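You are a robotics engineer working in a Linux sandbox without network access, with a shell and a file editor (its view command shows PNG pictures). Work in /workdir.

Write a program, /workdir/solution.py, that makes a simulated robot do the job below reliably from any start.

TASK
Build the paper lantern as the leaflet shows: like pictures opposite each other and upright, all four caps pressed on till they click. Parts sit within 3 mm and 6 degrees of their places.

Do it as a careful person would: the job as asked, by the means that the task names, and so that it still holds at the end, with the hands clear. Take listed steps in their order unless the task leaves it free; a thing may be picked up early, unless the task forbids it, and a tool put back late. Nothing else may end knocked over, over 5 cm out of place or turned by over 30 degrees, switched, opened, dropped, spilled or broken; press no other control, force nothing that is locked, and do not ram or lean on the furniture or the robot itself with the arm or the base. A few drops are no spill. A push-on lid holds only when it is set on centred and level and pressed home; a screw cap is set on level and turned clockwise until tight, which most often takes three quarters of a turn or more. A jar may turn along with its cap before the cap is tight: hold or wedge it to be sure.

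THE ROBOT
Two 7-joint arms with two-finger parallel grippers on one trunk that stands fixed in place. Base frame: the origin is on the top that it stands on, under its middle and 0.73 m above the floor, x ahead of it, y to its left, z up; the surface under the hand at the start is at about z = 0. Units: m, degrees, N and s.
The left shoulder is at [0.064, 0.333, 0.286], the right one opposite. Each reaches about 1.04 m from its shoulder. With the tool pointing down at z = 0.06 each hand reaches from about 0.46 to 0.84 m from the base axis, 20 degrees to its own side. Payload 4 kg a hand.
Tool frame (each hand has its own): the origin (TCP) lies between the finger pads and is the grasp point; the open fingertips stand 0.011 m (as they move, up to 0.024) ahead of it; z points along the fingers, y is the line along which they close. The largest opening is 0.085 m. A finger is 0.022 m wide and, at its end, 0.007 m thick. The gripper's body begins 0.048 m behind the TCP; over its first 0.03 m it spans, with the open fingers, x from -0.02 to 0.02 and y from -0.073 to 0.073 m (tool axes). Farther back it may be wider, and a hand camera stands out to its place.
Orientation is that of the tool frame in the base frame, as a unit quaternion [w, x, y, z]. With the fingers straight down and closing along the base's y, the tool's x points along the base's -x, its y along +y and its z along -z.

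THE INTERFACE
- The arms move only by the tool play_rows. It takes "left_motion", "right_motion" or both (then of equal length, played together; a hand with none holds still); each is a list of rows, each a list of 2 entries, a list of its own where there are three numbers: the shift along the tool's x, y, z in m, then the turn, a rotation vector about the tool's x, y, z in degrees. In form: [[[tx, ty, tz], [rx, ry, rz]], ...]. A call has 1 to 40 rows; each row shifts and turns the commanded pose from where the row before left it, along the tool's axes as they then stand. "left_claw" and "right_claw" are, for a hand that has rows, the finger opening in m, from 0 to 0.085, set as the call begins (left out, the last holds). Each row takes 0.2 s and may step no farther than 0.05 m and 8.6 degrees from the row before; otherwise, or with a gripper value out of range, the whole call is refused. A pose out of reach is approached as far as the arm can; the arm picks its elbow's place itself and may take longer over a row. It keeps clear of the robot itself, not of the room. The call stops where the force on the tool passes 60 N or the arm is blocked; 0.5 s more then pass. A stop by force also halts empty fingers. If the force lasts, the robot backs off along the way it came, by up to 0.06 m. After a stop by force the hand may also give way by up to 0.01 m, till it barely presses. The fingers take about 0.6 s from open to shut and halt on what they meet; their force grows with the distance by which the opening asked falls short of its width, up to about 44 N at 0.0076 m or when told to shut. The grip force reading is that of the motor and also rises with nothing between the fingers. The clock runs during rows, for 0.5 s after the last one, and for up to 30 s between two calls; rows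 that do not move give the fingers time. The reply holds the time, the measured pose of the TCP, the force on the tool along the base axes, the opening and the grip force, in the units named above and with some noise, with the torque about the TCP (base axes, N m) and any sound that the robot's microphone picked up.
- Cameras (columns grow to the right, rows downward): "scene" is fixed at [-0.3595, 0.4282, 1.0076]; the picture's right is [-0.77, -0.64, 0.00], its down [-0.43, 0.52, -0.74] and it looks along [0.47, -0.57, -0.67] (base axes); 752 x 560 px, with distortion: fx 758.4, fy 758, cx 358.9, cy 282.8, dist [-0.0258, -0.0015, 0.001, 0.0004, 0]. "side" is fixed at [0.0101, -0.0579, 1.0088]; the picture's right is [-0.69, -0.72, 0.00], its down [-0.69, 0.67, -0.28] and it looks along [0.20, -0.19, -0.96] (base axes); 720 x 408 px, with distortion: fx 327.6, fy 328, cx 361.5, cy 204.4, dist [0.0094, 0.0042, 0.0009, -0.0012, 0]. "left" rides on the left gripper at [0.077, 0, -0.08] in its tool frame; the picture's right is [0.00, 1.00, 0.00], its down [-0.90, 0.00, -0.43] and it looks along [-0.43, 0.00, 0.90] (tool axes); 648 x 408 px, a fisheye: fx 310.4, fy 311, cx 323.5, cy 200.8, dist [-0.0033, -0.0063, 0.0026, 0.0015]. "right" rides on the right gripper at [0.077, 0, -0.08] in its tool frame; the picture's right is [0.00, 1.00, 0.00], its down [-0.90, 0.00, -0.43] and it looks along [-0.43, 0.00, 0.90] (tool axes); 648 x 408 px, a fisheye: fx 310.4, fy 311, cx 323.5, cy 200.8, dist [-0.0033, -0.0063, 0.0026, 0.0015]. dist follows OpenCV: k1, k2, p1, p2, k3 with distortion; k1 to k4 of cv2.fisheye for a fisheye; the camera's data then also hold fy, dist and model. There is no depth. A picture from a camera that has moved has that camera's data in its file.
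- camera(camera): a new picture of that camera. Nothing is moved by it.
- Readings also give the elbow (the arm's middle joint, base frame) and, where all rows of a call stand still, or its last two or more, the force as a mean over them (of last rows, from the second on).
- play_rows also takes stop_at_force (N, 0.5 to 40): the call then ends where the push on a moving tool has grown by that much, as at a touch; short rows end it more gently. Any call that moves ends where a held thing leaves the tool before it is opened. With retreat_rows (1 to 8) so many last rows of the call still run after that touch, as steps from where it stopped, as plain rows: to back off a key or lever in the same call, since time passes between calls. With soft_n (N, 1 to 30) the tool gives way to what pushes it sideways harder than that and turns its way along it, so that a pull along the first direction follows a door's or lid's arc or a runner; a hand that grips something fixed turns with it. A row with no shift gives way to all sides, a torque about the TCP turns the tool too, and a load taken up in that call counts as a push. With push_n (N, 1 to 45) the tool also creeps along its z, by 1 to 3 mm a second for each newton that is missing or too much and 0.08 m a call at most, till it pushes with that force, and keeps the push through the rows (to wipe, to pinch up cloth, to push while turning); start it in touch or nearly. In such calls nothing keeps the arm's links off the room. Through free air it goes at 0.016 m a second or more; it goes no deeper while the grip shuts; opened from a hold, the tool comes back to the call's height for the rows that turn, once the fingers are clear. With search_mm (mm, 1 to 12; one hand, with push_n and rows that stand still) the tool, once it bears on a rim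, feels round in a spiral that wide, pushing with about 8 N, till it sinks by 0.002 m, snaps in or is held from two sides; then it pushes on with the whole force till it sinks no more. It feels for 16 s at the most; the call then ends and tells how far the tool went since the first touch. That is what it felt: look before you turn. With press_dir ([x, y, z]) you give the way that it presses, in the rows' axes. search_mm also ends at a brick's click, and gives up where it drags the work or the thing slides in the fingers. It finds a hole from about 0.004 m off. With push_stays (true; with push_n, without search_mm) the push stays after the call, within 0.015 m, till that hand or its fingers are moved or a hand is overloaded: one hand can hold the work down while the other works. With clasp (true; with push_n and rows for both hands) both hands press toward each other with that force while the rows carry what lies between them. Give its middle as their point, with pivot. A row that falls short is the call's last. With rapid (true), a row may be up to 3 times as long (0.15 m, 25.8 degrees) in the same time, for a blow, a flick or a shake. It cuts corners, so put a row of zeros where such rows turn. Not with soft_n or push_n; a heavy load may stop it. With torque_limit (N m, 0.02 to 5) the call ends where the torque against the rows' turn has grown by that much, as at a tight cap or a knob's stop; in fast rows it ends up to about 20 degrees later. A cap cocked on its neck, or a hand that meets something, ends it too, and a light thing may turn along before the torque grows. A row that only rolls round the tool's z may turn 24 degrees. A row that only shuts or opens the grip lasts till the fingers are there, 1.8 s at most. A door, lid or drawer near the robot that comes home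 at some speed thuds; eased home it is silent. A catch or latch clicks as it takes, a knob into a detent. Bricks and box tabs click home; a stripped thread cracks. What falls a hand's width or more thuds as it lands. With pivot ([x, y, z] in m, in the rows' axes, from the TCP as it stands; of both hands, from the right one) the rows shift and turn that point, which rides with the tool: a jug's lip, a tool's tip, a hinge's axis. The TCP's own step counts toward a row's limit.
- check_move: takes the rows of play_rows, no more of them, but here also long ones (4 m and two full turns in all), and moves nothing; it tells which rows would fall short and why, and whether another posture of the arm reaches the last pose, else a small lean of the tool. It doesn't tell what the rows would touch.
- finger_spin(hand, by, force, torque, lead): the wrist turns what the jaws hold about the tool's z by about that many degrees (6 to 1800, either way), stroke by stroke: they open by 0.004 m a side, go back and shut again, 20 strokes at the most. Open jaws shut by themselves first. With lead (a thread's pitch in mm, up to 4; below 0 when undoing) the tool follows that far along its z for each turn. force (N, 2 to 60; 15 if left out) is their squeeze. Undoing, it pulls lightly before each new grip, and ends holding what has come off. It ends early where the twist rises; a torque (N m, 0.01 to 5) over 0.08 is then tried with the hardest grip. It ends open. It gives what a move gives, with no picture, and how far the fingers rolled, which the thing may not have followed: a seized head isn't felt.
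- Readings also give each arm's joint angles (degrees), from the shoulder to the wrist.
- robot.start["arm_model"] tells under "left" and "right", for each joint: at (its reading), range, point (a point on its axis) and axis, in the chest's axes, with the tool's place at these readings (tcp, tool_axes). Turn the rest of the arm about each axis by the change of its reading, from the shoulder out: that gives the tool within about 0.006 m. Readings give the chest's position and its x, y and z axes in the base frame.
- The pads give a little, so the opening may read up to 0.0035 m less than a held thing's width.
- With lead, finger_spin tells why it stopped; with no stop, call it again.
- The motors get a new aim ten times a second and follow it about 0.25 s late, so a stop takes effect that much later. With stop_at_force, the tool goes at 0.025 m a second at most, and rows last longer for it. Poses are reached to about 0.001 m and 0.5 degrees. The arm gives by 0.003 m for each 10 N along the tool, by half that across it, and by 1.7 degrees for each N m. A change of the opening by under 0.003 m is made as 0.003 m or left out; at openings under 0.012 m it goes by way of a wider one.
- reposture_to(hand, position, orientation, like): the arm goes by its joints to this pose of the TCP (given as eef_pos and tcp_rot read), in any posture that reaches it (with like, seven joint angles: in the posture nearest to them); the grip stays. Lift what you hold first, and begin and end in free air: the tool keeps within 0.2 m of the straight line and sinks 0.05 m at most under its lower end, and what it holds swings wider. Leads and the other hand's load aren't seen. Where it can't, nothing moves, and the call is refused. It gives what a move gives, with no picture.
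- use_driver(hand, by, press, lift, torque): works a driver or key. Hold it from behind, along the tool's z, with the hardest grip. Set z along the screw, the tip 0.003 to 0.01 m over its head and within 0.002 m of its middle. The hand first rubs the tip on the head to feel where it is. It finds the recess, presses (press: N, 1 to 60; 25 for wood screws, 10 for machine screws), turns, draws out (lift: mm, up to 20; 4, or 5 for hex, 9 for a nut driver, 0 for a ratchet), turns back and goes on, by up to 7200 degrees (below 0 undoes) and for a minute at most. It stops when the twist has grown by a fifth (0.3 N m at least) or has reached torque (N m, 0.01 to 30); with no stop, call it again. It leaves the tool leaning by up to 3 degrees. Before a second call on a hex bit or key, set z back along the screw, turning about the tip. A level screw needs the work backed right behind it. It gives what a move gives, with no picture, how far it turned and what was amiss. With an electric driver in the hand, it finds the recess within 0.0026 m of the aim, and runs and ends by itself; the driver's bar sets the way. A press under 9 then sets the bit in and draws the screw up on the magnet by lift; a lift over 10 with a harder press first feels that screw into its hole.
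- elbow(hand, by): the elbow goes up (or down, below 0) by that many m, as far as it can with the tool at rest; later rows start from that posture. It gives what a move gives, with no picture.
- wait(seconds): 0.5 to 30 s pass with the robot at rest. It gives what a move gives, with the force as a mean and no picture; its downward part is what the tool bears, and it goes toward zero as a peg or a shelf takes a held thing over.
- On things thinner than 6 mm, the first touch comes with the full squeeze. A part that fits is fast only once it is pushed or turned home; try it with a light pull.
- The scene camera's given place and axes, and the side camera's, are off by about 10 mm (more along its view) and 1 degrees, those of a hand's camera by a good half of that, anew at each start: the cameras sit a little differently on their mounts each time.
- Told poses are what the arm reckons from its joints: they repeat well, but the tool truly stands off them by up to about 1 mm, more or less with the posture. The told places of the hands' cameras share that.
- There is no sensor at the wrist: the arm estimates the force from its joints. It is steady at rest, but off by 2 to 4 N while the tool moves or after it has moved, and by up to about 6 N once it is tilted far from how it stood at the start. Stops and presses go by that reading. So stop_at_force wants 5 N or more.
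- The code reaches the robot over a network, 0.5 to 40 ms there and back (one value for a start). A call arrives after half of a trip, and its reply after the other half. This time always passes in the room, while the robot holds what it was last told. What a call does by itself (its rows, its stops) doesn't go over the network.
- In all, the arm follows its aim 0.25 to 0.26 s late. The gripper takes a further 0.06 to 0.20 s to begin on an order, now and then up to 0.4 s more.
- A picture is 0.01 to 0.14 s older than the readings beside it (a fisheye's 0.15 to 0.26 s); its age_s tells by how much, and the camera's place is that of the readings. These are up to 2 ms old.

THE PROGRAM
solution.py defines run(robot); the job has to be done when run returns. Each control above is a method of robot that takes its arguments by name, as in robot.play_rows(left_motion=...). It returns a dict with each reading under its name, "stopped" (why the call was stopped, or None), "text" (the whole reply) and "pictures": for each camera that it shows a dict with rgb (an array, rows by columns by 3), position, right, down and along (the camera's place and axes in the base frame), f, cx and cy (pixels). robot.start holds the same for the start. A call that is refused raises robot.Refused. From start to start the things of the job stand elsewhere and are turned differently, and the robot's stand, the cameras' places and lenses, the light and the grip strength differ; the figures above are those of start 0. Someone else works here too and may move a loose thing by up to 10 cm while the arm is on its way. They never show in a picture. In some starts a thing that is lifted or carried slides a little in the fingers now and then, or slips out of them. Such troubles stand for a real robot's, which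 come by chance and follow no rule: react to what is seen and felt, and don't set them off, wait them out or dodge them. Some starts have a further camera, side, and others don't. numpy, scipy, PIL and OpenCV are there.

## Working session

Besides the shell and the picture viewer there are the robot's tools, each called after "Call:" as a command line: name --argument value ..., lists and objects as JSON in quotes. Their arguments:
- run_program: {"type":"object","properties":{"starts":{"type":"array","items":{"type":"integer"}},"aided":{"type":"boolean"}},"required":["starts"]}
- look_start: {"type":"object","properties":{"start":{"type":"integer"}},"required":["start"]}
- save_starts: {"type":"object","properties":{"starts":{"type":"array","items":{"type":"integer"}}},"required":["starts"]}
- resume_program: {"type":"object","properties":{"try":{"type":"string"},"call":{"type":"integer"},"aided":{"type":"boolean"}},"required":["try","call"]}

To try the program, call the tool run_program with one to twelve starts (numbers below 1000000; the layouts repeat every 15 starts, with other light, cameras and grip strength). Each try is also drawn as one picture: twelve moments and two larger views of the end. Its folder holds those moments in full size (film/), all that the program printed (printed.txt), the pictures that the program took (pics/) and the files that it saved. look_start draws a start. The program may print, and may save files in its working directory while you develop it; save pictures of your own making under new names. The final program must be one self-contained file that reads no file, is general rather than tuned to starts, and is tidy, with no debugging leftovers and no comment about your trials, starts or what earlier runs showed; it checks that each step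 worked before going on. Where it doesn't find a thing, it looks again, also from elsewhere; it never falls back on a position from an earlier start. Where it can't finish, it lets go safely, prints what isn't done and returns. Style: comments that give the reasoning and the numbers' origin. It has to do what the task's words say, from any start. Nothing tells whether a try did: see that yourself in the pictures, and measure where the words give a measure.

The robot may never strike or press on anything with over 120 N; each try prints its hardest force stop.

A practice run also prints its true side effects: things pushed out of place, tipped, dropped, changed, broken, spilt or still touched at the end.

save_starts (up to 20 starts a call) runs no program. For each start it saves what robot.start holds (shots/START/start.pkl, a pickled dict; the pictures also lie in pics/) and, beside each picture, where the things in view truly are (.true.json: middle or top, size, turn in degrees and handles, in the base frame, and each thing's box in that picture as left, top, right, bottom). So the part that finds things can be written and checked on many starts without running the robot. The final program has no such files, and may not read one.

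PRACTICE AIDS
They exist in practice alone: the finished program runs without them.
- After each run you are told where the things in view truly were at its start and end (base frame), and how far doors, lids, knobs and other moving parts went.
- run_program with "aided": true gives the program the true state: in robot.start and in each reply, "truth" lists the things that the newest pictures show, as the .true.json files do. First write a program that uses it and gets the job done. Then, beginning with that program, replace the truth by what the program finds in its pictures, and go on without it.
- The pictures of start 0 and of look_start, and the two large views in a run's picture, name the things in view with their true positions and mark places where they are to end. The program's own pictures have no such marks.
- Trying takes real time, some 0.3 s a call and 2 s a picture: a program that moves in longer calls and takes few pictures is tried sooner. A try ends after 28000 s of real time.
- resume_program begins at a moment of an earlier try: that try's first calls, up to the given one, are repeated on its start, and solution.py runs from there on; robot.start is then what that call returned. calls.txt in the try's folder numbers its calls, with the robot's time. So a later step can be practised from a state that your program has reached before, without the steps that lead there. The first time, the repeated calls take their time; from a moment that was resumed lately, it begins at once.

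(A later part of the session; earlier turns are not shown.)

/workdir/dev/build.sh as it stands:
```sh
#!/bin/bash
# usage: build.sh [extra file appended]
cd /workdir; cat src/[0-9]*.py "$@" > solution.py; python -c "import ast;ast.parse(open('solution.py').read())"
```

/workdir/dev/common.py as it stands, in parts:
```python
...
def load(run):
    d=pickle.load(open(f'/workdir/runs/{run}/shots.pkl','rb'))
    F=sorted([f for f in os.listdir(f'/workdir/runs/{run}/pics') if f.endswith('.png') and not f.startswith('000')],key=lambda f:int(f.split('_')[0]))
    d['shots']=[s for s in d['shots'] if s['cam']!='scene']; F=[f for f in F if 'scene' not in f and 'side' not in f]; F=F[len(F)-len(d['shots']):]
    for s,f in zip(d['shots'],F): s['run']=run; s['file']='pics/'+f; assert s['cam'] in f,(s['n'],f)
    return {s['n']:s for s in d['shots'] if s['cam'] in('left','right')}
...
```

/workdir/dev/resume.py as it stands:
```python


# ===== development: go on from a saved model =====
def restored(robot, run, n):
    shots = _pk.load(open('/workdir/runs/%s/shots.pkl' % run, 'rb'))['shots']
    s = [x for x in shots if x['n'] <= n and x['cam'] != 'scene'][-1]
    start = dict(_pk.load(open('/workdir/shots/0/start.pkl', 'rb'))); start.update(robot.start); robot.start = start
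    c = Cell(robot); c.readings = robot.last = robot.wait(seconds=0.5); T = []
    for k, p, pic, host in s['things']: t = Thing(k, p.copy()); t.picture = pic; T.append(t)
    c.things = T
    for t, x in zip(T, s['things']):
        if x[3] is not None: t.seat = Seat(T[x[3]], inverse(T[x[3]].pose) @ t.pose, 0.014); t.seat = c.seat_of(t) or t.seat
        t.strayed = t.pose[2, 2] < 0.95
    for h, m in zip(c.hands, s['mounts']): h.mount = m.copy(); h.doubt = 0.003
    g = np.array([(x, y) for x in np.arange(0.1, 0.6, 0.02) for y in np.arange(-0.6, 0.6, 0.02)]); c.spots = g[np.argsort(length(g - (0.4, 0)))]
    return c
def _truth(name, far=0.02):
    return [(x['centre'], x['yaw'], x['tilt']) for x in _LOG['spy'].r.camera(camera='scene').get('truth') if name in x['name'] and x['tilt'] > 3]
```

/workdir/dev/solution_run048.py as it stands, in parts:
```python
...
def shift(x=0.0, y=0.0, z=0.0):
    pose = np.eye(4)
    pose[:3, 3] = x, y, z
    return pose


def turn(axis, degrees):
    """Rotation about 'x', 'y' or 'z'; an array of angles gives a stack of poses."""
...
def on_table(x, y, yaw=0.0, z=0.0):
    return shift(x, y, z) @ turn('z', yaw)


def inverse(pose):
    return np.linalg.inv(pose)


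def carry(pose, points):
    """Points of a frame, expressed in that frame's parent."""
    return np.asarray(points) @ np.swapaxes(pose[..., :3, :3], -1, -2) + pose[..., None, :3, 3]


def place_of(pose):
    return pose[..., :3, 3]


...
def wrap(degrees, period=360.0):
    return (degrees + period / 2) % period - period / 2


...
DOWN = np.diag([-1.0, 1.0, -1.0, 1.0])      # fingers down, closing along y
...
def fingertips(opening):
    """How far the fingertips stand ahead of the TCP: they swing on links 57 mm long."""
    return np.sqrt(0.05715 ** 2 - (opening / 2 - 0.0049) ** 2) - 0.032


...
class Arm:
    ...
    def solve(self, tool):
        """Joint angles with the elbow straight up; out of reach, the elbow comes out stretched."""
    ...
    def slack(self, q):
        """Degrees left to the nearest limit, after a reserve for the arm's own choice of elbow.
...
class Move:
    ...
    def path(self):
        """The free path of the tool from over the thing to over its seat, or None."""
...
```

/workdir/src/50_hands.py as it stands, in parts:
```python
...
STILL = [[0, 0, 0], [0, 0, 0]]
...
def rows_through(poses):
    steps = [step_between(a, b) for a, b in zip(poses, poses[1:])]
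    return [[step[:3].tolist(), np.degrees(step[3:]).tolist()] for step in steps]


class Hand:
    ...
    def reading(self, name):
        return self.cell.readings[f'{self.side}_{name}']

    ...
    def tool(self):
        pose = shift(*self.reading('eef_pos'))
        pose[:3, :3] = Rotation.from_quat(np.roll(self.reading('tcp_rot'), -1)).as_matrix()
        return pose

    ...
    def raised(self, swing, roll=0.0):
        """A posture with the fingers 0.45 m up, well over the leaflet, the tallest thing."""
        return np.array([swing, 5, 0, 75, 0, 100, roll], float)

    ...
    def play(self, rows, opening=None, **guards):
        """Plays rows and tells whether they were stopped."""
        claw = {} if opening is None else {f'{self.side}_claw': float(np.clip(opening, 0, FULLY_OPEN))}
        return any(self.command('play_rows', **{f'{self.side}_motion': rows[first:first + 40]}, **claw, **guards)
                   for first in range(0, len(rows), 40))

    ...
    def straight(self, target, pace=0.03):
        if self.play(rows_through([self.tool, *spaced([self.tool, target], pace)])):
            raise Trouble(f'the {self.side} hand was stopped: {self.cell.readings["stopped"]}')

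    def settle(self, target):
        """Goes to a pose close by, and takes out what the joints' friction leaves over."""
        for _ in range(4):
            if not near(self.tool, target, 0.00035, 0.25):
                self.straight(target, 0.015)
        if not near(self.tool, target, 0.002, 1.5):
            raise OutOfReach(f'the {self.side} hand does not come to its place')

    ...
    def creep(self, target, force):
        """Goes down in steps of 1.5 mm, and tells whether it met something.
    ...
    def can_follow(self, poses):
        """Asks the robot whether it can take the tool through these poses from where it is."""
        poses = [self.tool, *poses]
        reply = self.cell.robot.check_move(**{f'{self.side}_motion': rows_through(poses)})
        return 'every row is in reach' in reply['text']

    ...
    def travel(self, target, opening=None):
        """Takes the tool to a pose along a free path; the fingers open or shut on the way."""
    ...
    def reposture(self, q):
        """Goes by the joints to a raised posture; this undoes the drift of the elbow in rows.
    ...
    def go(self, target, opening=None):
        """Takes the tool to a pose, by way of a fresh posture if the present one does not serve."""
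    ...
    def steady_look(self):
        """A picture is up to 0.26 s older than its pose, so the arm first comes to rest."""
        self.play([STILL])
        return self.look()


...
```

```bash
cd /workdir && ls runs/034_start0/pics | tail -5; ls runs/024_start3/pics | tail -8; cat dev/mont.py; OPENBLAS_NUM_THREADS=1 python - <<'E'
import pickle,collections
F=pickle.load(open('dev/falls.pkl','rb'))
print(type(F),len(F)); print(F[0] if isinstance(F,list) else list(F)[:3])
E
cat dev/falls.py
```

```text
173_left.png
174_scene.json
174_scene.png
175_scene.json
175_scene.png
210_scene.json
210_scene.png
214_right.json
214_right.png
229_right.json
229_right.png
235_scene.json
235_scene.png
import cv2,numpy as np,sys
def mont(files,cols,w,out):
    ims=[]
    for f in files:
        im=cv2.imread(f) if isinstance(f,str) else f
        h=int(round(w*im.shape[0]/im.shape[1])); ims.append(cv2.resize(im,(w,h),interpolation=cv2.INTER_AREA))
    H=max(i.shape[0] for i in ims)
    ims=[np.vstack([i,np.zeros((H-i.shape[0],w,3),np.uint8)]) for i in ims]
    while len(ims)%cols: ims.append(np.zeros_like(ims[0]))
    cv2.imwrite(out,np.vstack([np.hstack(ims[i:i+cols]) for i in range(0,len(ims),cols)]))
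<class 'list'> 140
('020_start32', [188, 192, 196], 'post', array([[ 7.32805462e-01,  6.80436548e-01,  1.50311222e-03,
         4.85842796e-01],
       [-6.80438124e-01,  7.32802485e-01,  2.11583013e-03,
         5.23695648e-01],
       [ 3.38203780e-04, -2.57326673e-03,  9.99996632e-01,
         4.18997720e-02],
       [ 0.00000000e+00,  0.00000000e+00,  0.00000000e+00,
         1.00000000e+00]]), {'name': 'grooved post', 'centre': [0.591, 0.374, 0.01], 'size': [0.02, 0.02, 0.169], 'yaw': 31.0, 'tilt': 90, 'foot_top_z': [0.0, 0.02]})
"""Collect every review in which a part was lost, with its truth."""
import sys; sys.path.insert(0,'dev')
from common import *
CNT={'post':4,'panel':4,'cap':4,'crown':1,'candle':1}
out=[]
for d in sorted(glob.glob('runs/0[2-9]*/shots.pkl')):
    run=d.split('/')[1]
    try: S=load(run)
    except Exception as e: print(run,'skip',repr(e)[:50]); continue
    ns=list(S); i=0
    tags=[S[n]['tag'] for n in ns]
    first=[n for n in ns if S[n]['tag'].endswith('fetch')]
    if not first: continue
    prev=set()
    for i,n in enumerate(ns):
        kinds=[t[0] for t in S[n]['things']]
        miss={k for k in CNT if kinds.count(k)<CNT[k]} if n>first[0] and all(r in kinds for r in('base','post rack','panel rack')) else set()
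        for k in miss-prev:
            grp=[m for m in ns[i:i+3] if [t[0] for t in S[m]['things']].count(k)<CNT[k]]
            if len(grp)<2: continue
            old=[Thing(*t[:2]) for t in S[ns[i-1]]['things'] if t[0]==k]; now=[Thing(*t[:2]) for t in S[n]['things'] if t[0]==k]
            last=[t for t in old if not any(length(t.place-o.place)<0.005 for o in now)]
            L={tuple(x['centre']):x for m in grp[-1:] for x in S[m]['truth'] or [] if NAMES.get(x['name'])==k and not any(length(o.middle-x['centre'])<0.012 for o in now)}
            if len(L)==1 and last:
                x=list(L.values())[0]; out.append((run,grp,k,last[0].pose,x)); print(run,grp,k,x['centre'],x['tilt'])
        prev=miss
pickle.dump(out,open('dev/falls.pkl','wb'))
```

```bash
cd /workdir && OPENBLAS_NUM_THREADS=1 python - <<'E'
import pickle,sys,cv2,numpy as np
sys.path.insert(0,'dev'); from mont import mont
F=pickle.load(open('dev/falls.pkl','rb'))
for r,g,k,last,x in F:
    if k=='panel': print(r,g,x['centre'],x['yaw'],x['tilt'],x.get('foot_top_z'),'from',last[:3,3].round(3))
im=cv2.imread('runs/024_start3/pics/229_right.png'); im2=cv2.imread('runs/024_start3/pics/214_right.png')
cv2.imwrite('/tmp/a.png',cv2.resize(np.vstack([im,im2]),None,fx=1.6,fy=1.6,interpolation=cv2.INTER_CUBIC))
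E
```

```text
020_start37 [439, 443, 447] [0.302, 0.304, 0.071] -99.0 0 [0.006, 0.136] from [0.302 0.305 0.006]
022_start45 [692, 696, 700] [0.22, -0.213, 0.091] -65.0 0 [0.026, 0.156] from [ 0.22  -0.213  0.029]
024_start3 [155, 162, 166] [0.534, -0.155, 0.003] -4.0 90 [0.0, 0.005] from [ 0.504 -0.321  0.066]
026_start60 [556, 560, 564] [0.297, 0.025, 0.071] -92.0 4 [0.006, 0.136] from [0.294 0.027 0.006]
026_start61 [430, 437, 441] [0.272, -0.015, 0.015] -164.0 78 [-0.001, 0.032] from [0.207 0.14  0.066]
026_start62 [532, 539, 543] [0.137, 0.149, 0.071] 52.0 0 [0.006, 0.136] from [0.136 0.147 0.006]
030_start51 [554, 561, 565] [0.5, -0.283, 0.071] 86.0 3 [0.006, 0.136] from [ 0.502 -0.283  0.006]
032_start2000 [417, 425, 429] [0.213, 0.231, 0.02] 147.0 90 [0.0, 0.039] from [0.116 0.085 0.066]
032_start2001 [520, 527, 531] [0.556, -0.099, 0.014] 146.0 79 [-0.001, 0.029] from [ 0.594 -0.292  0.066]
```

View /tmp/a.png

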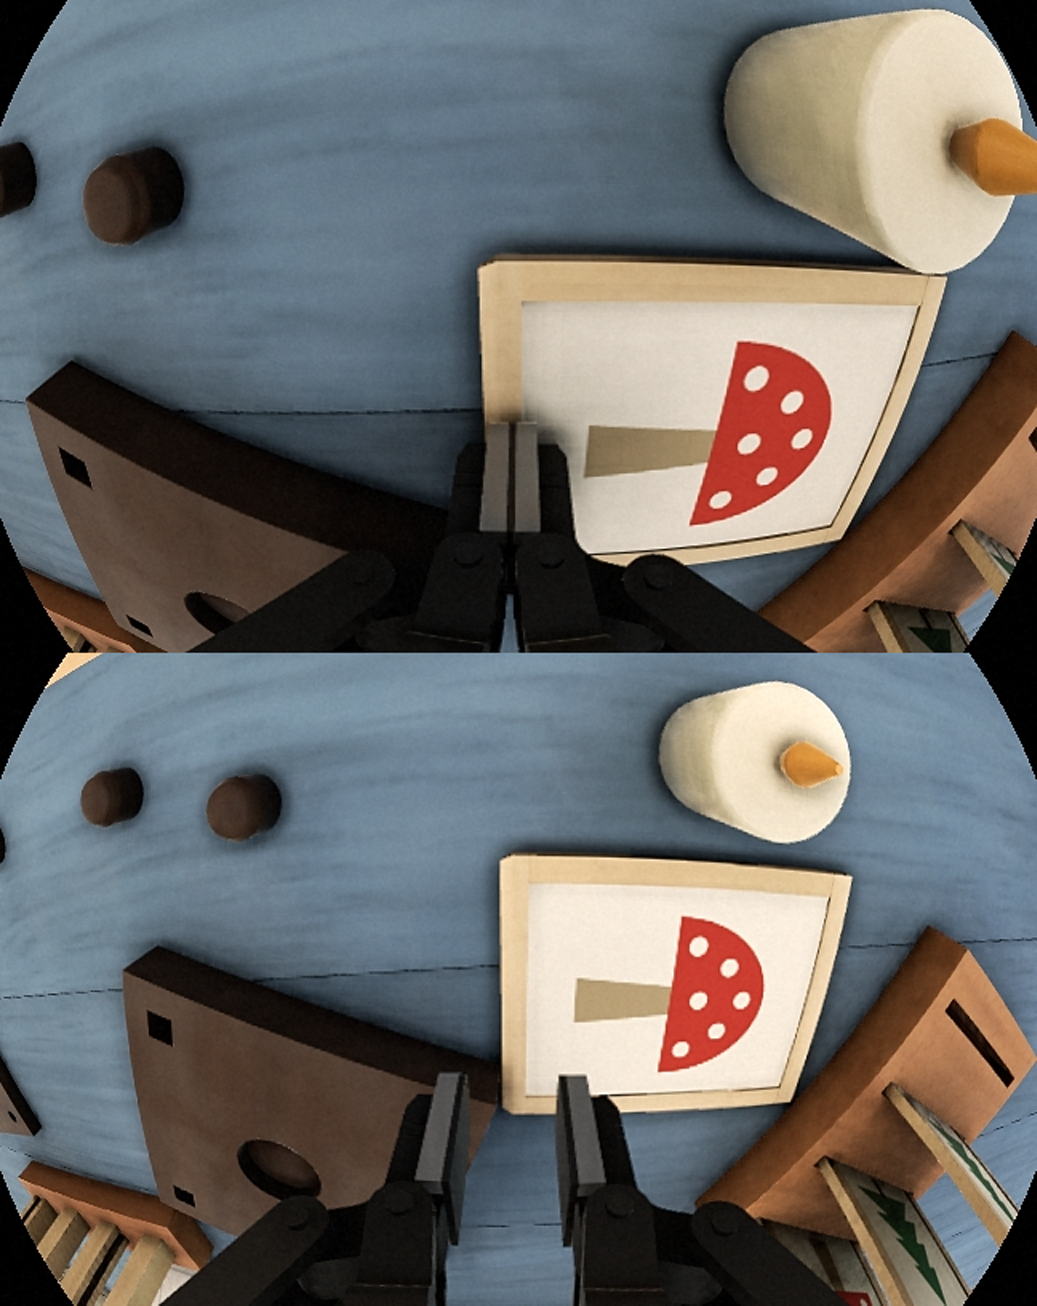

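```bash
cd /workdir && tail -c 500 dev/exp7.py; for r in 035 036 037 038; do for d in runs/${r}_*; do echo "=== $d"; grep -v "^END\|^ *$\|^real" $d/printed.txt | cut -c1-200 | head -24; done; done
```

```text
hand.settle(last); show('pushed')
    def step(target, opening=None):
        nonlocal last
        hand.play(rows_through([last, *spaced([last, target], 0.005, 2)]), opening); last = target
    step(tool(0, flush(op), op, -0.004, 0.003)); show('pressed')
    for theta in (0, 0, 1, 2, 4, 6, 9, 12, 16, 22, 30, 40, 50):
        G = G @ shift(-0.0025); op -= 0.0032 * (theta < 20)
        step(tool(theta, flush(op), op, -0.004, 0.003), op); show(theta)
        if theta in (1, 4): hand.steady_look()
=== runs/035_start0
hover [0.449 0.262 0.017] lean 2 [1.1, -0.8, -0.5] 0.0823 0.1 [([0.45, 0.231, 0.003], -179.0, 90)]
pushed [0.45  0.251 0.017] lean 2 [-0.3, -2.1, -0.9] 0.0823 0.1 [([0.45, 0.227, 0.003], -179.0, 90)]
pressed [0.45  0.251 0.016] lean 2 [-0.2, 0.3, 3.3] 0.0823 0.4 [([0.45, 0.226, 0.003], -179.0, 90)]
3 [0.45  0.252 0.02 ] lean 1 [0.9, -0.3, -0.9] 0.0795 0.1 [([0.449, 0.226, 0.003], -179.0, 90)]
7 [0.45  0.251 0.028] lean 5 [1.1, -0.3, -0.6] 0.0764 0.2 [([0.449, 0.226, 0.003], -179.0, 90)]
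11 [0.451 0.25  0.035] lean 9 [1.2, -1.9, 0.0] 0.0736 0.1 [([0.449, 0.226, 0.003], -179.0, 90)]
15 [0.451 0.248 0.042] lean 13 [0.7, -1.3, -0.9] 0.0703 0.0 [([0.449, 0.226, 0.003], -179.0, 90)]
19 [0.45  0.246 0.049] lean 17 [1.3, -0.2, -0.7] 0.0675 0.0 [([0.449, 0.226, 0.003], -179.0, 90)]
23 [0.45  0.244 0.055] lean 21 [-0.1, -1.4, -0.3] 0.0644 0.0 [([0.449, 0.226, 0.003], -179.0, 90)]
27 [0.45  0.24  0.062] lean 24 [0.6, -0.9, -1.2] 0.0616 0.0 [([0.449, 0.226, 0.003], -179.0, 90)]
31 [0.45  0.236 0.069] lean 28 [1.5, -1.3, -0.3] 0.0585 0.1 [([0.449, 0.226, 0.003], -179.0, 90)]
35 [0.45  0.231 0.075] lean 32 [0.2, -0.3, -0.3] 0.0557 0.0 [([0.449, 0.226, 0.003], -179.0, 90)]
39 [0.451 0.227 0.08 ] lean 36 [0.0, -1.2, -2.3] 0.0524 0.1 [([0.449, 0.226, 0.003], -179.0, 90)]
43 [0.451 0.222 0.086] lean 40 [0.3, 0.7, -1.0] 0.0496 0.0 [([0.449, 0.226, 0.003], -179.0, 90)]
47 [0.451 0.216 0.091] lean 44 [0.2, -0.4, 0.0] 0.0465 0.0 [([0.449, 0.226, 0.003], -179.0, 90)]
51 [0.451 0.21  0.096] lean 47 [1.4, -1.0, -1.5] 0.0437 0.0 [([0.449, 0.226, 0.003], -179.0, 90)]
55 [0.451 0.202 0.101] lean 47 [0.4, 0.1, 0.2] 0.0437 0.2 [([0.449, 0.226, 0.003], -179.0, 90)]
60 [0.451 0.193 0.106] lean 47 [1.6, -0.2, 1.0] 0.0437 0.0 [([0.449, 0.226, 0.003], -179.0, 90)]
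65 [0.451 0.184 0.112] lean 46 [0.1, -1.5, -1.3] 0.0437 0.1 [([0.449, 0.226, 0.003], -179.0, 90)]
70 [0.451 0.174 0.116] lean 45 [-0.5, 1.0, -0.4] 0.0437 0.0 [([0.449, 0.226, 0.003], -179.0, 90)]
75 [0.451 0.164 0.12 ] lean 44 [0.4, -0.7, 0.4] 0.0437 0.0 [([0.449, 0.226, 0.003], -179.0, 90)]
80 [0.452 0.154 0.122] lean 43 [1.7, -0.1, 0.5] 0.0437 0.2 [([0.449, 0.226, 0.003], -179.0, 90)]
85 [0.452 0.143 0.123] lean 43 [0.3, -0.3, 0.1] 0.0437 0.0 [([0.449, 0.226, 0.003], -179.0, 90)]
90 [0.451 0.132 0.124] lean 42 [0.0, -1.5, 0.8] 0.0437 0.2 [([0.449, 0.226, 0.003], -179.0, 90)]
=== runs/036_start0
hover [0.45  0.262 0.017] lean 2 [0.3, -0.5, 1.1] 0.0823 0.0 [([0.45, 0.231, 0.003], -179.0, 90)]
pushed [0.449 0.251 0.018] lean 2 [0.8, 0.9, 0.1] 0.0823 0.0 [([0.45, 0.225, 0.003], -179.0, 90)]
pressed [0.449 0.25  0.015] lean 3 [-3.0, -1.2, 7.2] 0.0832 3.9 [([0.45, 0.225, 0.003], -179.0, 90)]
closed [0.45  0.252 0.016] lean 3 [0.0, 2.2, 5.5] 0.0804 3.8 [([0.451, 0.22, 0.003], -180.0, 90)]
closed [0.45  0.249 0.018] lean 3 [-0.2, -2.1, 7.8] 0.0764 3.9 [([0.451, 0.22, 0.003], -180.0, 90)]
1 [0.45  0.251 0.019] lean 2 [0.3, -1.8, 7.1] 0.0745 3.4 [([0.451, 0.219, 0.003], -180.0, 90)]
2 [0.45  0.251 0.021] lean 1 [2.2, -1.5, 4.2] 0.0697 2.7 [([0.451, 0.22, 0.003], -180.0, 90)]
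3 [0.45  0.253 0.023] lean 0 [0.2, -0.8, 5.2] 0.0661 2.1 [([0.451, 0.222, 0.003], -180.0, 90)]
4 [0.449 0.254 0.024] lean 1 [1.3, -1.5, 1.2] 0.0633 0.5 [([0.45, 0.224, 0.003], -180.0, 90)]
6 [0.45  0.255 0.028] lean 3 [0.4, 0.0, 1.6] 0.0605 0.0 [([0.45, 0.225, 0.003], -180.0, 90)]
8 [0.45  0.254 0.032] lean 5 [-0.5, -1.2, -1.7] 0.0563 0.1 [([0.45, 0.225, 0.003], -180.0, 90)]
10 [0.449 0.254 0.036] lean 7 [0.1, -1.8, -0.5] 0.0532 0.0 [([0.45, 0.225, 0.003], -180.0, 90)]
13 [0.45  0.253 0.042] lean 10 [0.1, -0.5, -0.5] 0.0504 0.1 [([0.45, 0.225, 0.003], -180.0, 90)]
16 [0.449 0.251 0.046] lean 13 [0.9, -1.4, -0.8] 0.0473 0.0 [([0.45, 0.225, 0.003], -180.0, 90)]
20 [0.449 0.248 0.053] lean 16 [1.5, -1.3, 0.1] 0.0431 0.1 [([0.45, 0.225, 0.003], -180.0, 90)]
=== runs/037_start0
hover [0.467 0.231 0.017] lean 2 [1.3, -0.6, -1.1] 0.0823 0.0 [([0.45, 0.231, 0.003], -179.0, 90)]
pushed [0.458 0.231 0.017] lean 2 [1.3, -0.3, 1.1] 0.0823 0.0 [([0.446, 0.23, 0.003], -179.0, 90)]
pressed [0.458 0.231 0.015] lean 3 [1.5, 0.7, 4.6] 0.0829 1.5 [([0.446, 0.23, 0.003], -179.0, 90)]
shoved [0.456 0.231 0.015] lean 3 [2.4, 0.4, 4.5] 0.0829 3.2 [([0.444, 0.23, 0.003], -179.0, 90)]
2 [0.452 0.231 0.017] lean 1 [0.8, -2.0, 2.3] 0.0829 1.5 [([0.441, 0.23, 0.003], -179.0, 90)]
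4 [0.449 0.231 0.018] lean 2 [0.8, 0.0, 3.4] 0.0823 0.4 [([0.44, 0.23, 0.003], -179.0, 90)]
8 [0.445 0.23  0.021] lean 5 [2.6, -1.4, 0.3] 0.0823 0.1 [([0.436, 0.229, 0.003], -180.0, 90)]
12 [0.442 0.231 0.025] lean 9 [2.4, -0.5, -0.3] 0.0823 0.4 [([0.433, 0.23, 0.003], -180.0, 90)]
16 [0.438 0.231 0.028] lean 13 [2.0, 0.4, -0.6] 0.0823 0.1 [([0.431, 0.23, 0.003], -180.0, 90)]
22 [0.432 0.231 0.034] lean 20 [0.7, -2.7, -0.9] 0.0823 0.1 [([0.43, 0.23, 0.003], -180.0, 90)]
30 [0.425 0.23  0.039] lean 27 [2.6, -1.4, -1.2] 0.0823 0.1 [([0.43, 0.23, 0.003], -180.0, 90)]
40 [0.423 0.231 0.042] lean 29 [1.7, -2.5, -1.2] 0.0823 0.0 [([0.43, 0.23, 0.003], -180.0, 90)]
50 [0.425 0.231 0.044] lean 30 [2.1, -1.6, -0.1] 0.0823 0.0 [([0.43, 0.23, 0.003], -180.0, 90)]
=== runs/038_start0
hover [0.468 0.232 0.017] lean 3 [2.2, 1.7, 0.9] 0.082 0.1 [([0.45, 0.231, 0.003], -179.0, 90)]
pushed [0.458 0.231 0.017] lean 2 [2.5, 0.7, 1.9] 0.0823 0.0 [([0.444, 0.231, 0.003], -179.0, 90)]
pressed [0.458 0.232 0.015] lean 2 [3.4, 1.0, 4.6] 0.0823 1.1 [([0.444, 0.231, 0.003], -179.0, 90)]
0 [0.458 0.231 0.016] lean 3 [4.4, 0.6, 5.4] 0.0795 1.8 [([0.444, 0.23, 0.003], -179.0, 90)]
0 [0.457 0.231 0.018] lean 2 [4.1, 1.6, 5.9] 0.0753 1.7 [([0.441, 0.23, 0.003], -179.0, 90)]
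1 [0.456 0.231 0.019] lean 2 [3.9, 0.5, 5.1] 0.0717 1.0 [([0.438, 0.23, 0.003], -179.0, 90)]
2 [0.454 0.231 0.021] lean 0 [1.7, 2.5, 2.3] 0.07 0.1 [([0.436, 0.23, 0.003], -179.0, 90)]
4 [0.452 0.231 0.023] lean 1 [1.6, 2.1, 0.7] 0.0652 0.1 [([0.435, 0.231, 0.003], -179.0, 90)]
6 [0.45  0.231 0.026] lean 3 [1.7, 1.9, 0.6] 0.0619 0.1 [([0.435, 0.231, 0.003], -179.0, 90)]
9 [0.447 0.231 0.031] lean 6 [1.8, 2.5, 0.7] 0.0591 0.0 [([0.435, 0.231, 0.003], -179.0, 90)]
12 [0.444 0.232 0.036] lean 9 [0.2, 1.5, 0.2] 0.056 0.1 [([0.435, 0.231, 0.003], -179.0, 90)]
16 [0.441 0.231 0.041] lean 13 [0.7, -0.3, -0.2] 0.0532 0.0 [([0.435, 0.231, 0.003], -179.0, 90)]
22 [0.433 0.231 0.048] lean 19 [1.2, -0.3, 0.7] 0.0532 0.0 [([0.435, 0.231, 0.003], -179.0, 90)]
30 [0.423 0.231 0.056] lean 27 [1.5, -1.2, 1.0] 0.0532 0.0 [([0.435, 0.231, 0.003], -179.0, 90)]
40 [0.41  0.231 0.064] lean 37 [1.3, -0.3, 1.0] 0.0532 0.0 [([0.435, 0.231, 0.003], -179.0, 90)]
50 [0.396 0.23  0.069] lean 45 [-1.0, -0.3, -1.0] 0.0532 0.0 [([0.435, 0.231, 0.003], -179.0, 90)]
```

```bash
cd /workdir && for r in 033 040 041 042 043 044 045 046 047; do for d in runs/${r}_*; do echo "=== $d"; grep -v "^END\|^ *$\|^real" $d/printed.txt | cut -c1-190 | awk 'NR<=9 || (NR%4==0 && NR<30)'; done; done | head -110
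```

```text
=== runs/033_start3
before 0.0801 [0.4, -0.2, -0.4] [([0.534, -0.155, 0.003], -4.0, 90)]
pressed [ 0.535 -0.155  0.018] [-1.0, -0.5, 6.2] [([0.534, -0.155, 0.003], -4.0, 90)]
moved (-0.03, 0, 0) 0 0 [ 0.508 -0.155  0.018] -94 [3.1, -0.5, 3.6] [([0.519, -0.154, 0.003], -4.0, 90)]
moved (0, 0.02, 0) 0 0 [ 0.506 -0.136  0.017] -94 [-0.1, -3.4, 4.7] [([0.518, -0.153, 0.003], -4.0, 90)]
moved (0, 0, 0) 30 0 [ 0.505 -0.134  0.018] -64 [-2.5, 1.3, 7.8] [([0.522, -0.153, 0.003], -1.0, 90)]
moved (0.02, -0.01, 0) -20 5 [ 0.524 -0.143  0.018] -84 [-3.0, 0.6, 4.9] [([0.526, -0.155, 0.003], -4.0, 90)]
moved (-0.02, 0, 0) -20 10 [ 0.507 -0.144  0.016] -104 [2.3, 1.8, 7.3] [([0.522, -0.157, 0.003], -5.0, 90)]
moved (0.0, 0.01, 0) 10 3 [ 0.505 -0.137  0.018] -95 [-0.9, -1.6, 3.7] [([0.522, -0.153, 0.003], -5.0, 90)]
=== runs/040_start0
[0.45, 0.231, 0.003] -179.0 [0.267 0.028 0.   ] 88.73730494228674
touch [0.52  0.233 0.02 ] lean 0 [0.7, 0.4, 5.7] 0.0504 [([0.45, 0.231, 0.003], -179.0, 90), ([0.268, 0.028, 0.014], -92.0, 0)]
ground -0.0010987149378375236
pushed [0.355 0.23  0.023] lean 0 [0.0, 2.0, 0.3] 0.0504 [([0.29, 0.231, 0.003], 179.0, 90), ([0.268, 0.028, 0.014], -92.0, 0)]
  [20] t=265.1 play_rows stopped in row 4 (right hand): the force on the tool changed [] [0.2916, 0.3142, 0.0205] F [0.9, 0.3, 2.2] 0.0504 0.2
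touch [0.292 0.314 0.021] lean 0 [0.9, 0.3, 2.2] 0.0504 [([0.29, 0.231, 0.003], 179.0, 90), ([0.268, 0.028, 0.014], -92.0, 0)]
ground -0.0009987149378375242
wall [ 0.246 -0.037  0.   ] 88.73730494228674
at wall [ 0.241 -0.174  0.023] lean 0 [-0.7, 6.2, -0.3] 0.0501 [([0.362, 0.111, 0.003], -120.0, 90), ([0.351, -0.223, 0.014], -67.0, 0)]
50 [ 0.245 -0.112  0.121] lean 0 [1.4, 1.4, 0.2] 0.0504 [([0.362, 0.111, 0.003], -120.0, 90), ([0.353, -0.224, 0.014], -67.0, 0)]
free [ 0.247 -0.022  0.178] lean 0 [1.6, 0.3, -0.9] 0.0504 [([0.362, 0.111, 0.003], -120.0, 90), ([0.353, -0.224, 0.014], -67.0, 0)]
=== runs/041_start0
[0.45, 0.231, 0.003] -179.0 [0.267 0.028 0.   ] 88.73730494228674
touch [0.521 0.233 0.02 ] lean 0 [1.0, 1.1, 6.2] 0.0504 [([0.45, 0.231, 0.003], -179.0, 90), ([0.268, 0.028, 0.014], -92.0, 0)]
ground -0.0012987149378375258
pushed [0.354 0.229 0.023] lean 0 [0.0, 2.2, 0.2] 0.0501 [([0.29, 0.232, 0.003], 179.0, 90), ([0.268, 0.028, 0.014], -92.0, 0)]
touch [0.292 0.316 0.02 ] lean 0 [0.9, -0.9, 6.1] 0.0504 [([0.29, 0.232, 0.003], 179.0, 90), ([0.268, 0.028, 0.014], -92.0, 0)]
ground -0.0010987149378375236
wall [0.289 0.094 0.   ] -91.26269505771327
at wall [0.292 0.231 0.023] lean 0 [0.0, 3.6, 0.8] 0.0504 [([0.29, 0.156, 0.003], 178.0, 90), ([0.267, 0.026, 0.014], -92.0, 0)]
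10 [0.292 0.227 0.045] lean 0 [0.1, 1.4, 0.6] 0.0501 [([0.29, 0.153, 0.012], 178.0, 81), ([0.267, 0.023, 0.014], -92.0, 0)]
70 [0.29  0.129 0.141] lean 0 [0.5, 1.5, -1.2] 0.0501 [([0.29, 0.152, 0.003], 178.0, 90), ([0.267, 0.021, 0.014], -92.0, 0)]
end [0.289 0.078 0.179] lean 0 [0.0, 1.0, 0.3] 0.0504 [([0.29, 0.152, 0.003], 178.0, 90), ([0.267, 0.021, 0.014], -92.0, 0)]
=== runs/042_start0
variant 0.05 0.001 0.0003 0.003 3
arc [0.287 0.07  0.149] lean 0 [0.9, 0.7, 1.0] 0.0504 [([0.289, 0.144, 0.003], 178.0, 90), ([0.266, 0.014, 0.014], -92.0, 0)]
end [0.287 0.07  0.179] lean 0 [1.1, 1.8, 1.3] 0.0504 [([0.289, 0.144, 0.003], 178.0, 90), ([0.266, 0.014, 0.014], -92.0, 0)]
variant 0 0.001 0.0003 0.003 3
arc [0.286 0.056 0.152] lean 0 [1.0, 1.0, 0.1] 0.0 [([0.289, 0.137, 0.003], 178.0, 90), ([0.266, 0.006, 0.014], -92.0, 0)]
end [0.287 0.056 0.182] lean 0 [0.7, 0.5, 2.2] 0.0 [([0.289, 0.137, 0.003], 178.0, 90), ([0.266, 0.006, 0.014], -92.0, 0)]
variant 0.05 0.0005 0.0005 0.003 3
arc [0.288 0.043 0.148] lean 0 [1.5, 1.1, 0.7] 0.0504 [([0.289, 0.122, 0.003], 178.0, 90), ([0.266, -0.009, 0.014], -92.0, 0)]
end [0.288 0.043 0.178] lean 0 [1.9, -0.4, 1.6] 0.0504 [([0.289, 0.122, 0.003], 178.0, 90), ([0.266, -0.009, 0.014], -92.0, 0)]
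=== runs/043_start0
variant side 0.05 0 0.001
0 want z 2.7 [293.1 230.6  21.5] lean 0.4 [0.9, 0.6, 0.3] 0.0501 [([0.251, 0.061, 0.088], -88.0, 44), ([0.339, 0.053, 0.088], -91.0, 37), ([0.29, 0.152, 0.003], 178.0, 90), ([0.267, 0.021, 0
0 want z 2.7 [292.9 228.1  21.4] lean 0.4 [0.8, 0.7, -0.7] 0.0504 [([0.251, 0.061, 0.088], -88.0, 44), ([0.339, 0.053, 0.088], -91.0, 37), ([0.29, 0.152, 0.003], 178.0, 90), ([0.267, 0.021, 
0 want z 2.7 [293.3 225.9  21.5] lean 0.3 [-0.1, 1.9, -0.4] 0.0501 [([0.251, 0.06, 0.088], -88.0, 44), ([0.29, 0.15, 0.003], 178.0, 90), ([0.267, 0.02, 0.014], -92.0, 0)]
1 want z 3.8 [292.6 225.2  23.4] lean 0.3 [0.9, 1.9, 0.2] 0.0504 [([0.251, 0.059, 0.088], -88.0, 44), ([0.29, 0.15, 0.004], 178.0, 89), ([0.267, 0.019, 0.014], -92.0, 0)]
2 want z 5.0 [292.8 224.6  25.3] lean 0.4 [0.6, 1.0, 0.2] 0.0501 [([0.251, 0.059, 0.088], -88.0, 44), ([0.29, 0.149, 0.005], 178.0, 88), ([0.267, 0.019, 0.014], -92.0, 0)]
3 want z 6.1 [292.8 224.7  28.1] lean 0.4 [0.7, 0.9, 0.5] 0.0504 [([0.251, 0.059, 0.088], -88.0, 44), ([0.29, 0.149, 0.003], 178.0, 90), ([0.267, 0.019, 0.014], -92.0, 0)]
5 want z 8.4 [292.9 222.8  32.7] lean 0.4 [0.5, 0.3, 1.1] 0.0504 [([0.251, 0.059, 0.088], -88.0, 44), ([0.29, 0.149, 0.003], 178.0, 90), ([0.267, 0.019, 0.014], -92.0, 0)]
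7 want z 10.6 [292.5 220.8  36.9] lean 0.4 [1.0, 0.8, 0.6] 0.0504 [([0.251, 0.059, 0.088], -88.0, 44), ([0.29, 0.149, 0.003], 178.0, 90), ([0.267, 0.019, 0.014], -92.0, 0)]
17 want z 21.7 [292.5 211.6  59.1] lean 0.4 [0.6, -0.1, -0.7] 0.0501 [([0.251, 0.059, 0.088], -88.0, 44), ([0.29, 0.149, 0.003], 178.0, 90), ([0.267, 0.019, 0.014], -92.0, 0)]
         ~~~~^^^^^^^^^^^^^
ValueError: too many values to unpack (expected 2)
=== runs/044_start0
  [12] t=254.2 play_rows stopped in row 5 (right hand): the force on the tool changed [] [0.4515, 0.1504, 0.0239] F [2.0, -0.4, 0.9] 0.0 35.0
stop down (array([448.1, 412.6, 174.4]), [0.8, 1.5, 1.6]) (array([451.5, 150.4,  23.9]), [2.0, -0.4, 0.9]) [([0.45, 0.231, 0.003], -179.0, 90)]
True
  [19] t=260.4 play_rows stopped in row 4 (left hand): the force on the tool changed  [] [0.4488, 0.3118, 0.0244] F [1.0, -0.7, 0.4] 0.0 35.7
lifter down (array([448.8, 311.8,  24.4]), [1.0, -0.7, 0.4]) (array([451.6, 150.4,  23.9]), [2.1, -0.3, 0.4]) [([0.45, 0.231, 0.003], -179.0, 90)]
rest (array([448.7, 311.8,  24.4]), [1.0, -0.8, -0.2]) (array([451.6, 150.4,  23.9]), [2.1, -0.3, 0.4]) [([0.45, 0.231, 0.003], -179.0, 90)]
ground -0.001349376612303477
raised (array([448.4, 311.5,  24.7]), [1.3, -1.0, -0.7]) (array([451.6, 150.5,  23.9]), [2.1, -0.2, 0.3]) [([0.45, 0.231, 0.003], -179.0, 90)]
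  [25] t=266.1 play_rows stopped in row 5 (left hand): the force on the tool changed  [] [0.4492, 0.2975, 0.0246] F [0.3, 0.7, -0.9] 0.0 35.4
False
False
False
free (array([450.3, 161.6, 180. ]), [-0.3, 0.2, -1.1]) (array([453.8,  46.6,  74.3]), [1.4, 1.5, 0.7]) [([0.451, 0.224, 0.003], -179.0, 90)]
=== runs/045_start0
  [12] t=254.1 play_rows stopped in row 4 (right hand): the force on the tool changed [] [0.451, 0.1506, 0.0239] F [1.1, 0.4, 0.9] 0.0 35.0
stop down (array([448. , 412.2, 174. ]), [2.4, 0.4, 0.6]) (array([451. , 150.6,  23.9]), [1.1, 0.4, 0.9]) [([0.45, 0.231, 0.003], -179.0, 90)]
True
  [16] t=258.1 play_rows stopped in row 5 (left hand): the force on the tool changed  [] [0.4493, 0.3115, 0.0245] F [0.3, -1.4, 0.6] 0.0 35.3
lifter down (array([449.3, 311.5,  24.5]), [0.3, -1.4, 0.6]) (array([451.1, 150.6,  23.9]), [1.2, 0.3, 0.7]) [([0.45, 0.231, 0.003], -179.0, 90)]
rest (array([449.2, 311.5,  24.5]), [0.4, -1.4, 0.2]) (array([451.1, 150.6,  23.9]), [1.1, 0.3, 0.6]) [([0.45, 0.231, 0.003], -179.0, 90)]
ground -0.0011293766123034777
raised (array([449.1, 311.5,  25.5]), [0.7, -0.2, -1.0]) (array([451.1, 150.6,  23.9]), [1.1, 0.2, 0.5]) [([0.45, 0.231, 0.003], -179.0, 90)]
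  [22] t=263.9 play_rows stopped in row 5 (left hand): the force on the tool changed  [] [0.449, 0.2968, 0.0259] F [0.4, 1.2, -0.1] 0.0 35.7
(0, array([-128.5,    0.2,    2.8]), 0.0, 35.5) (array([449. , 295. ,  25.1]), [0.5, 4.8, -0.3]) (array([452.7, 145.3,  24. ]), [2.1, -2.2, 1.4]) [([0.451, 0.22, 0.003], -179.0, 90)]
(27, array([-128.5,    0.8,    3.7]), 0.0, 35.4) (array([449.7, 284.1,  81.2]), [0.4, 6.3, 4.0]) (array([452.8, 144.8,  24. ]), [2.0, -2.8, 1.6]) [([0.452, 0.213, 0.032], -179.0, 63)]
(39, array([-124.8,   -0.1,    4.4]), 0.0, 35.7) (array([449.2, 268. ,  99.4]), [3.0, 0.0, 0.2]) (array([452.2, 147.2,  24. ]), [2.5, 1.3, 0.4]) [([0.452, 0.224, 0.003], -179.0, 90)]
(51, array([-124.9,   -1.2,    4.8]), 0.0, 34.5) (array([448.4, 250.1, 115.9]), [-0.2, -1.6, 0.8]) (array([452.2, 147.2,  24. ]), [2.5, 1.3, 0.4]) [([0.452, 0.224, 0.003], -179.0, 90)]
(63, array([-125.1,   -0.1,    6.1]), 0.0, 35.6) (array([449.9, 226.6, 130.1]), [0.1, -0.9, 0.7]) (array([452.1, 147.2,  24. ]), [2.4, 1.4, 0.5]) [([0.452, 0.224, 0.003], -179.0, 90)]
=== runs/046_start0
x 0 [(np.float64(-0.4), 2.1), (np.float64(-0.4), 3.6), (np.float64(-0.4), 5.6), (np.float64(-0.5), 9.5)]
x 10 [(np.float64(-1.1), 1.0), (np.float64(-1.1), 3.2), (np.float64(-1.2), 5.2), (np.float64(-1.2), 7.2)]
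x 20 [(np.float64(-0.9), -0.9), (np.float64(-1.3), 1.9), (np.float64(-1.3), 3.0), (np.float64(-1.3), 7.2)]
x 30 [(np.float64(-1.5), 1.3), (np.float64(-1.6), 3.6), (np.float64(-1.7), 5.8), (np.float64(-1.7), 7.9)]
x 45 [(np.float64(-1.7), 1.1), (np.float64(-1.7), 2.6), (np.float64(-1.7), 4.6), (np.float64(-1.7), 6.5)]
x -10 [(np.float64(-0.4), 1.1), (np.float64(-1.1), 3.2), (np.float64(-1.1), 5.1), (np.float64(-1.1), 7.2)]
x -20 [(np.float64(-1.0), -0.1), (np.float64(-1.6), 2.6), (np.float64(-1.6), 4.6), (np.float64(-1.6), 6.5)]
x -30 [(np.float64(-0.8), 0.6), (np.float64(-1.6), 3.5), (np.float64(-1.7), 5.3), (np.float64(-1.7), 7.3)]
x -45 [(np.float64(-1.9), 1.5), (np.float64(-1.9), 3.6), (np.float64(-2.0), 5.7), (np.float64(-2.0), 7.6)]
y 20 [(np.float64(1.0), 1.2), (np.float64(0.0), 1.8), (np.float64(-0.5), 3.0), (np.float64(-0.6), 6.3)]
y -35 [(np.float64(0.3), 0.2), (np.float64(-0.4), 0.1), (np.float64(-0.5), 4.0), (np.float64(-0.5), 6.1)]
=== runs/047_start0
  [12] t=256.1 play_rows stopped in row 4 (right hand): the force on the tool changed [] [0.4518, 0.149, 0.0225] F [0.6, 1.8, 1.7] 0.0403 0.1
stop down (array([447.6, 413.5, 171.9]), [1.1, 0.4, 0.0]) (array([451.8, 149. ,  22.5]), [0.6, 1.8, 1.7]) [([0.45, 0.231, 0.003], -179.0, 90)]
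True
  [19] t=262.6 play_rows stopped in row 5 (left hand): the force on the tool changed  [] [0.4483, 0.3134, 0.0234] F [1.1, 0.6, 2.7] 0.04 0.4
lifter down (array([448.3, 313.4,  23.4]), [1.1, 0.6, 2.7]) (array([451.8, 149.1,  22.6]), [0.7, 2.1, 1.0]) [([0.45, 0.231, 0.003], -179.0, 90)]
rest (array([448.3, 313.5,  23.4]), [1.0, 0.6, 2.1]) (array([451.8, 149.1,  22.6]), [0.7, 2.2, 1.0]) [([0.45, 0.231, 0.003], -179.0, 90)]
ground 0.000866227493013448
raised (array([449.1, 313. ,  24.3]), [0.7, -1.4, 0.3]) (array([451.8, 149.2,  22.6]), [0.8, 2.3, 1.0]) [([0.45, 0.231, 0.003], -179.0, 90)]
  [25] t=268.1 play_rows stopped in row 5 (left hand): the force on the tool changed  [] [0.449, 0.3022, 0.0249] F [1.3, -0.2, -0.3] 0.04 0.0
(0, array([-129. ,    0.3,    2.2]), 0.04, 0.1) (array([449. , 301.1,  25.1]), [1.1, 3.1, 0.1]) (array([452.1, 145.8,  22.5]), [1.0, -0.1, 1.3]) [([0.45, 0.224, 0.003], -179.0, 90)]
(36, array([-129.1,    0.8,    4. ]), 0.04, 1.8) (array([449.8, 281.5,  95.9]), [1.6, 3.9, 4.3]) (array([452.4, 144.9,  22.5]), [1.1, -2.0, 1.7]) [([0.451, 0.21, 0.04], -179.0, 53)]
```

```bash
cd /workdir && cat > dev/exp12.py <<'E'


def _run(robot):
    cell = restored(robot, '034_start0', 147); lifter, stop = cell.hands
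    cell.things = [t for t in cell.things if t.kind != 'panel' or t.host]
    def truth():
        T = robot.r.camera(camera='scene').get('truth')
        return [(x['centre'], x['yaw'], x['tilt']) for x in T if ('panel' in x['name'] and x['centre'][1] > 0.08)]
    def show(what): print(what, *[(np.round(place_of(h.tool) * 1000, 1), h.reading('contact_force')) for h in cell.hands], lifter.reading('opening'), truth())
    (c, yaw, _), = truth()
    G = on_table(c[0], c[1], -90 + wrap(yaw, 90)) @ shift(0.065)
    g = _GAP
    def L(theta, alpha, side=_SIDE, gamma=_GAMMA, out=0.0, up=0.0027):
        corner = -0.011 * np.sign(gamma)
        tip = place_of(G @ turn('y', theta) @ shift(-0.13 - out, 0, up))
        R = G @ turn('y', -alpha) @ turn('z', 90 * side) @ DOWN @ turn('y', gamma); R[:3, 3] = tip
        return R @ shift(corner, -side * g / 2, -fingertips(g))
    S = G @ shift(0.004) @ turn('y', -2) @ turn('z', 180) @ DOWN @ turn('x', _SLEAN) @ shift(0.011, -0.005 * np.sign(_SLEAN), -fingertips(0))
    print('slack', lifter.arm.slack(lifter.arm.solve(np.array([L(0, 8), L(60, 20), L(96, -30)]))), stop.arm.slack(stop.arm.solve(S)))
    first = L(0, 8, out=0.006)
    lifter.go(shift(0, 0.1, 0.15) @ first, g)
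    stop.reposture(stop.raised(40, stop.arm.solve(S)[6]))
    stop.travel(shift(z=0.04) @ S, 0); stop.settle(shift(z=0.005) @ S); stop.creep(shift(z=-0.006) @ S, 3); show('stop down')
    print(lifter.can_follow([shift(z=0.04) @ first, first]))
    lifter.straight(shift(z=0.04) @ first); lifter.settle(shift(z=0.003) @ first); lifter.creep(shift(z=-0.008) @ first, 3); show('lifter down')
    print('sunk', lifter.tool[2, 3] - first[2, 3])
    first = shift(z=lifter.tool[2, 3] - first[2, 3] + 0.0015) @ first
    lifter.settle(first); show('raised')
    ahead = G[:3, 0]
    lifter.play([STILL] * 12, push_n=_PUSH, press_dir=(ahead @ lifter.tool[:3, :3]).tolist()); lifter.play([STILL] * 3); show('touched')
    off = place_of(lifter.tool) - place_of(L(0, 8)); print('off', off * 1000)
    G = shift(*off) @ G
    alpha = lambda t: np.interp(t, (0, 30, 66, 96), (8, _BACK, _BACK, -_FORE))
    def arc(t0, t1):
        ts = np.linspace(t0, t1, int((t1 - t0) / 1.5) + 1)
        strut = (G @ turn('y', (t0 + t1) / 2))[:3, 0] @ L((t0 + t1) / 2, alpha((t0 + t1) / 2))[:3, :3]
        lifter.play(rows_through([L(t, alpha(t)) for t in ts]), push_n=_PUSH, press_dir=strut.tolist())
        show((t1, np.round(carry(inverse(G @ turn('y', t1)) @ lifter.tool @ inverse(L(t1, alpha(t1))) @ G @ turn('y', t1), [(-0.13, 0, 0.0027)])[0] * 1000, 1)))
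    for t0 in range(0, 66, 11): arc(t0, t0 + 11)
    stop.straight(shift(*(0.02 * ahead + (0, 0, 0.005))) @ stop.tool, 0.005); stop.straight(shift(*(0.2 * ahead + (0, 0, 0.2))) @ stop.tool); show('stop gone')
    for t0 in range(66, 96, 10): arc(t0, t0 + 10)
    for n in range(4):
        lifter.play(rows_through([lifter.tool, shift(z=0.002) @ lifter.tool]) + [STILL] * 2); show('up')
    lifter.straight(lifter.tool @ shift(0, -_SIDE * -0.0, 0.018), 0.004); show('in')
    lifter.steady_look()
E
cat > /tmp/k.py <<'E'
_GAP, _SIDE, _GAMMA, _SLEAN, _PUSH, _BACK, _FORE = 0.055, 1, 0, 0, 6, 20, 32
E
dev/build.sh dev/trace.py dev/resume.py dev/exp12.py /tmp/k.py
```

```text
(no output)
```

Call:
resume_program --try "034_start0" --call 147 --aided true

```text
start 0: the program ran to its end; ended at 308 s after 75 calls; force stops 0; side effects: none; picture: runs/054_start0/film.png
truly, at the start (base frame, m): lantern base middle [0.272, -0.188, 0.013], turned -66.0 degrees; battery candle middle [0.03, -0.193, 0.036], turned 2.0 degrees; grooved post middle [0.342, -0.397, 0.095], turned -106.0 degrees; grooved post middle [0.329, -0.445, 0.095], turned -16.0 degrees; grooved post middle [0.315, -0.493, 0.095], turned -106.0 degrees; grooved post middle [0.301, -0.541, 0.095], turned 164.0 degrees; toadstool panel middle [0.201, 0.03, 0.071], turned -92.0 degrees; fir panel middle [0.246, 0.029, 0.071], turned -92.0 degrees; toadstool panel middle [0.336, 0.026, 0.071], turned -92.0 degrees; fir panel middle [0.291, 0.027, 0.071], turned -92.0 degrees; crown frame middle [0.061, -0.575, 0.006], turned -9.0 degrees; post cap middle [0.059, -0.069, 0.011], turned -114.0 degrees; post cap middle [0.028, -0.255, 0.011], turned 112.0 degrees; post cap middle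 [0.17, -0.352, 0.011], turned 143.0 degrees; post cap middle [0.141, -0.434, 0.011], turned -18.0 degrees; panel rack middle [0.266, 0.028, 0.014], turned -92.0 degrees
truly, at the end (base frame, m): lantern base middle [0.272, -0.188, 0.013], turned -66.0 degrees; battery candle middle [0.03, -0.193, 0.036], turned 2.0 degrees; grooved post middle [0.342, -0.397, 0.095], turned -106.0 degrees; grooved post middle [0.329, -0.445, 0.095], turned -16.0 degrees; grooved post middle [0.315, -0.493, 0.095], turned -106.0 degrees; grooved post middle [0.301, -0.541, 0.095], turned 164.0 degrees; toadstool panel middle [0.202, 0.031, 0.071], turned -92.0 degrees; fir panel middle [0.247, 0.029, 0.071], turned -92.0 degrees; toadstool panel middle [0.337, 0.025, 0.071], turned -92.0 degrees; fir panel middle [0.452, 0.226, 0.003], turned -179.0 degrees; crown frame middle [0.061, -0.575, 0.006], turned -9.0 degrees; post cap middle [0.059, -0.069, 0.011], turned -114.0 degrees; post cap middle [0.028, -0.255, 0.011], turned 112.0 degrees; post cap middle [0.17, -0.352, 0.011], turned 143.0 degrees; panel rack middle [0.268, 0.028, 0.014], turned -92.0 degrees; paper lantern leaflet middle [0.526, -0.309, 0.133], turned -96.0 degrees
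```

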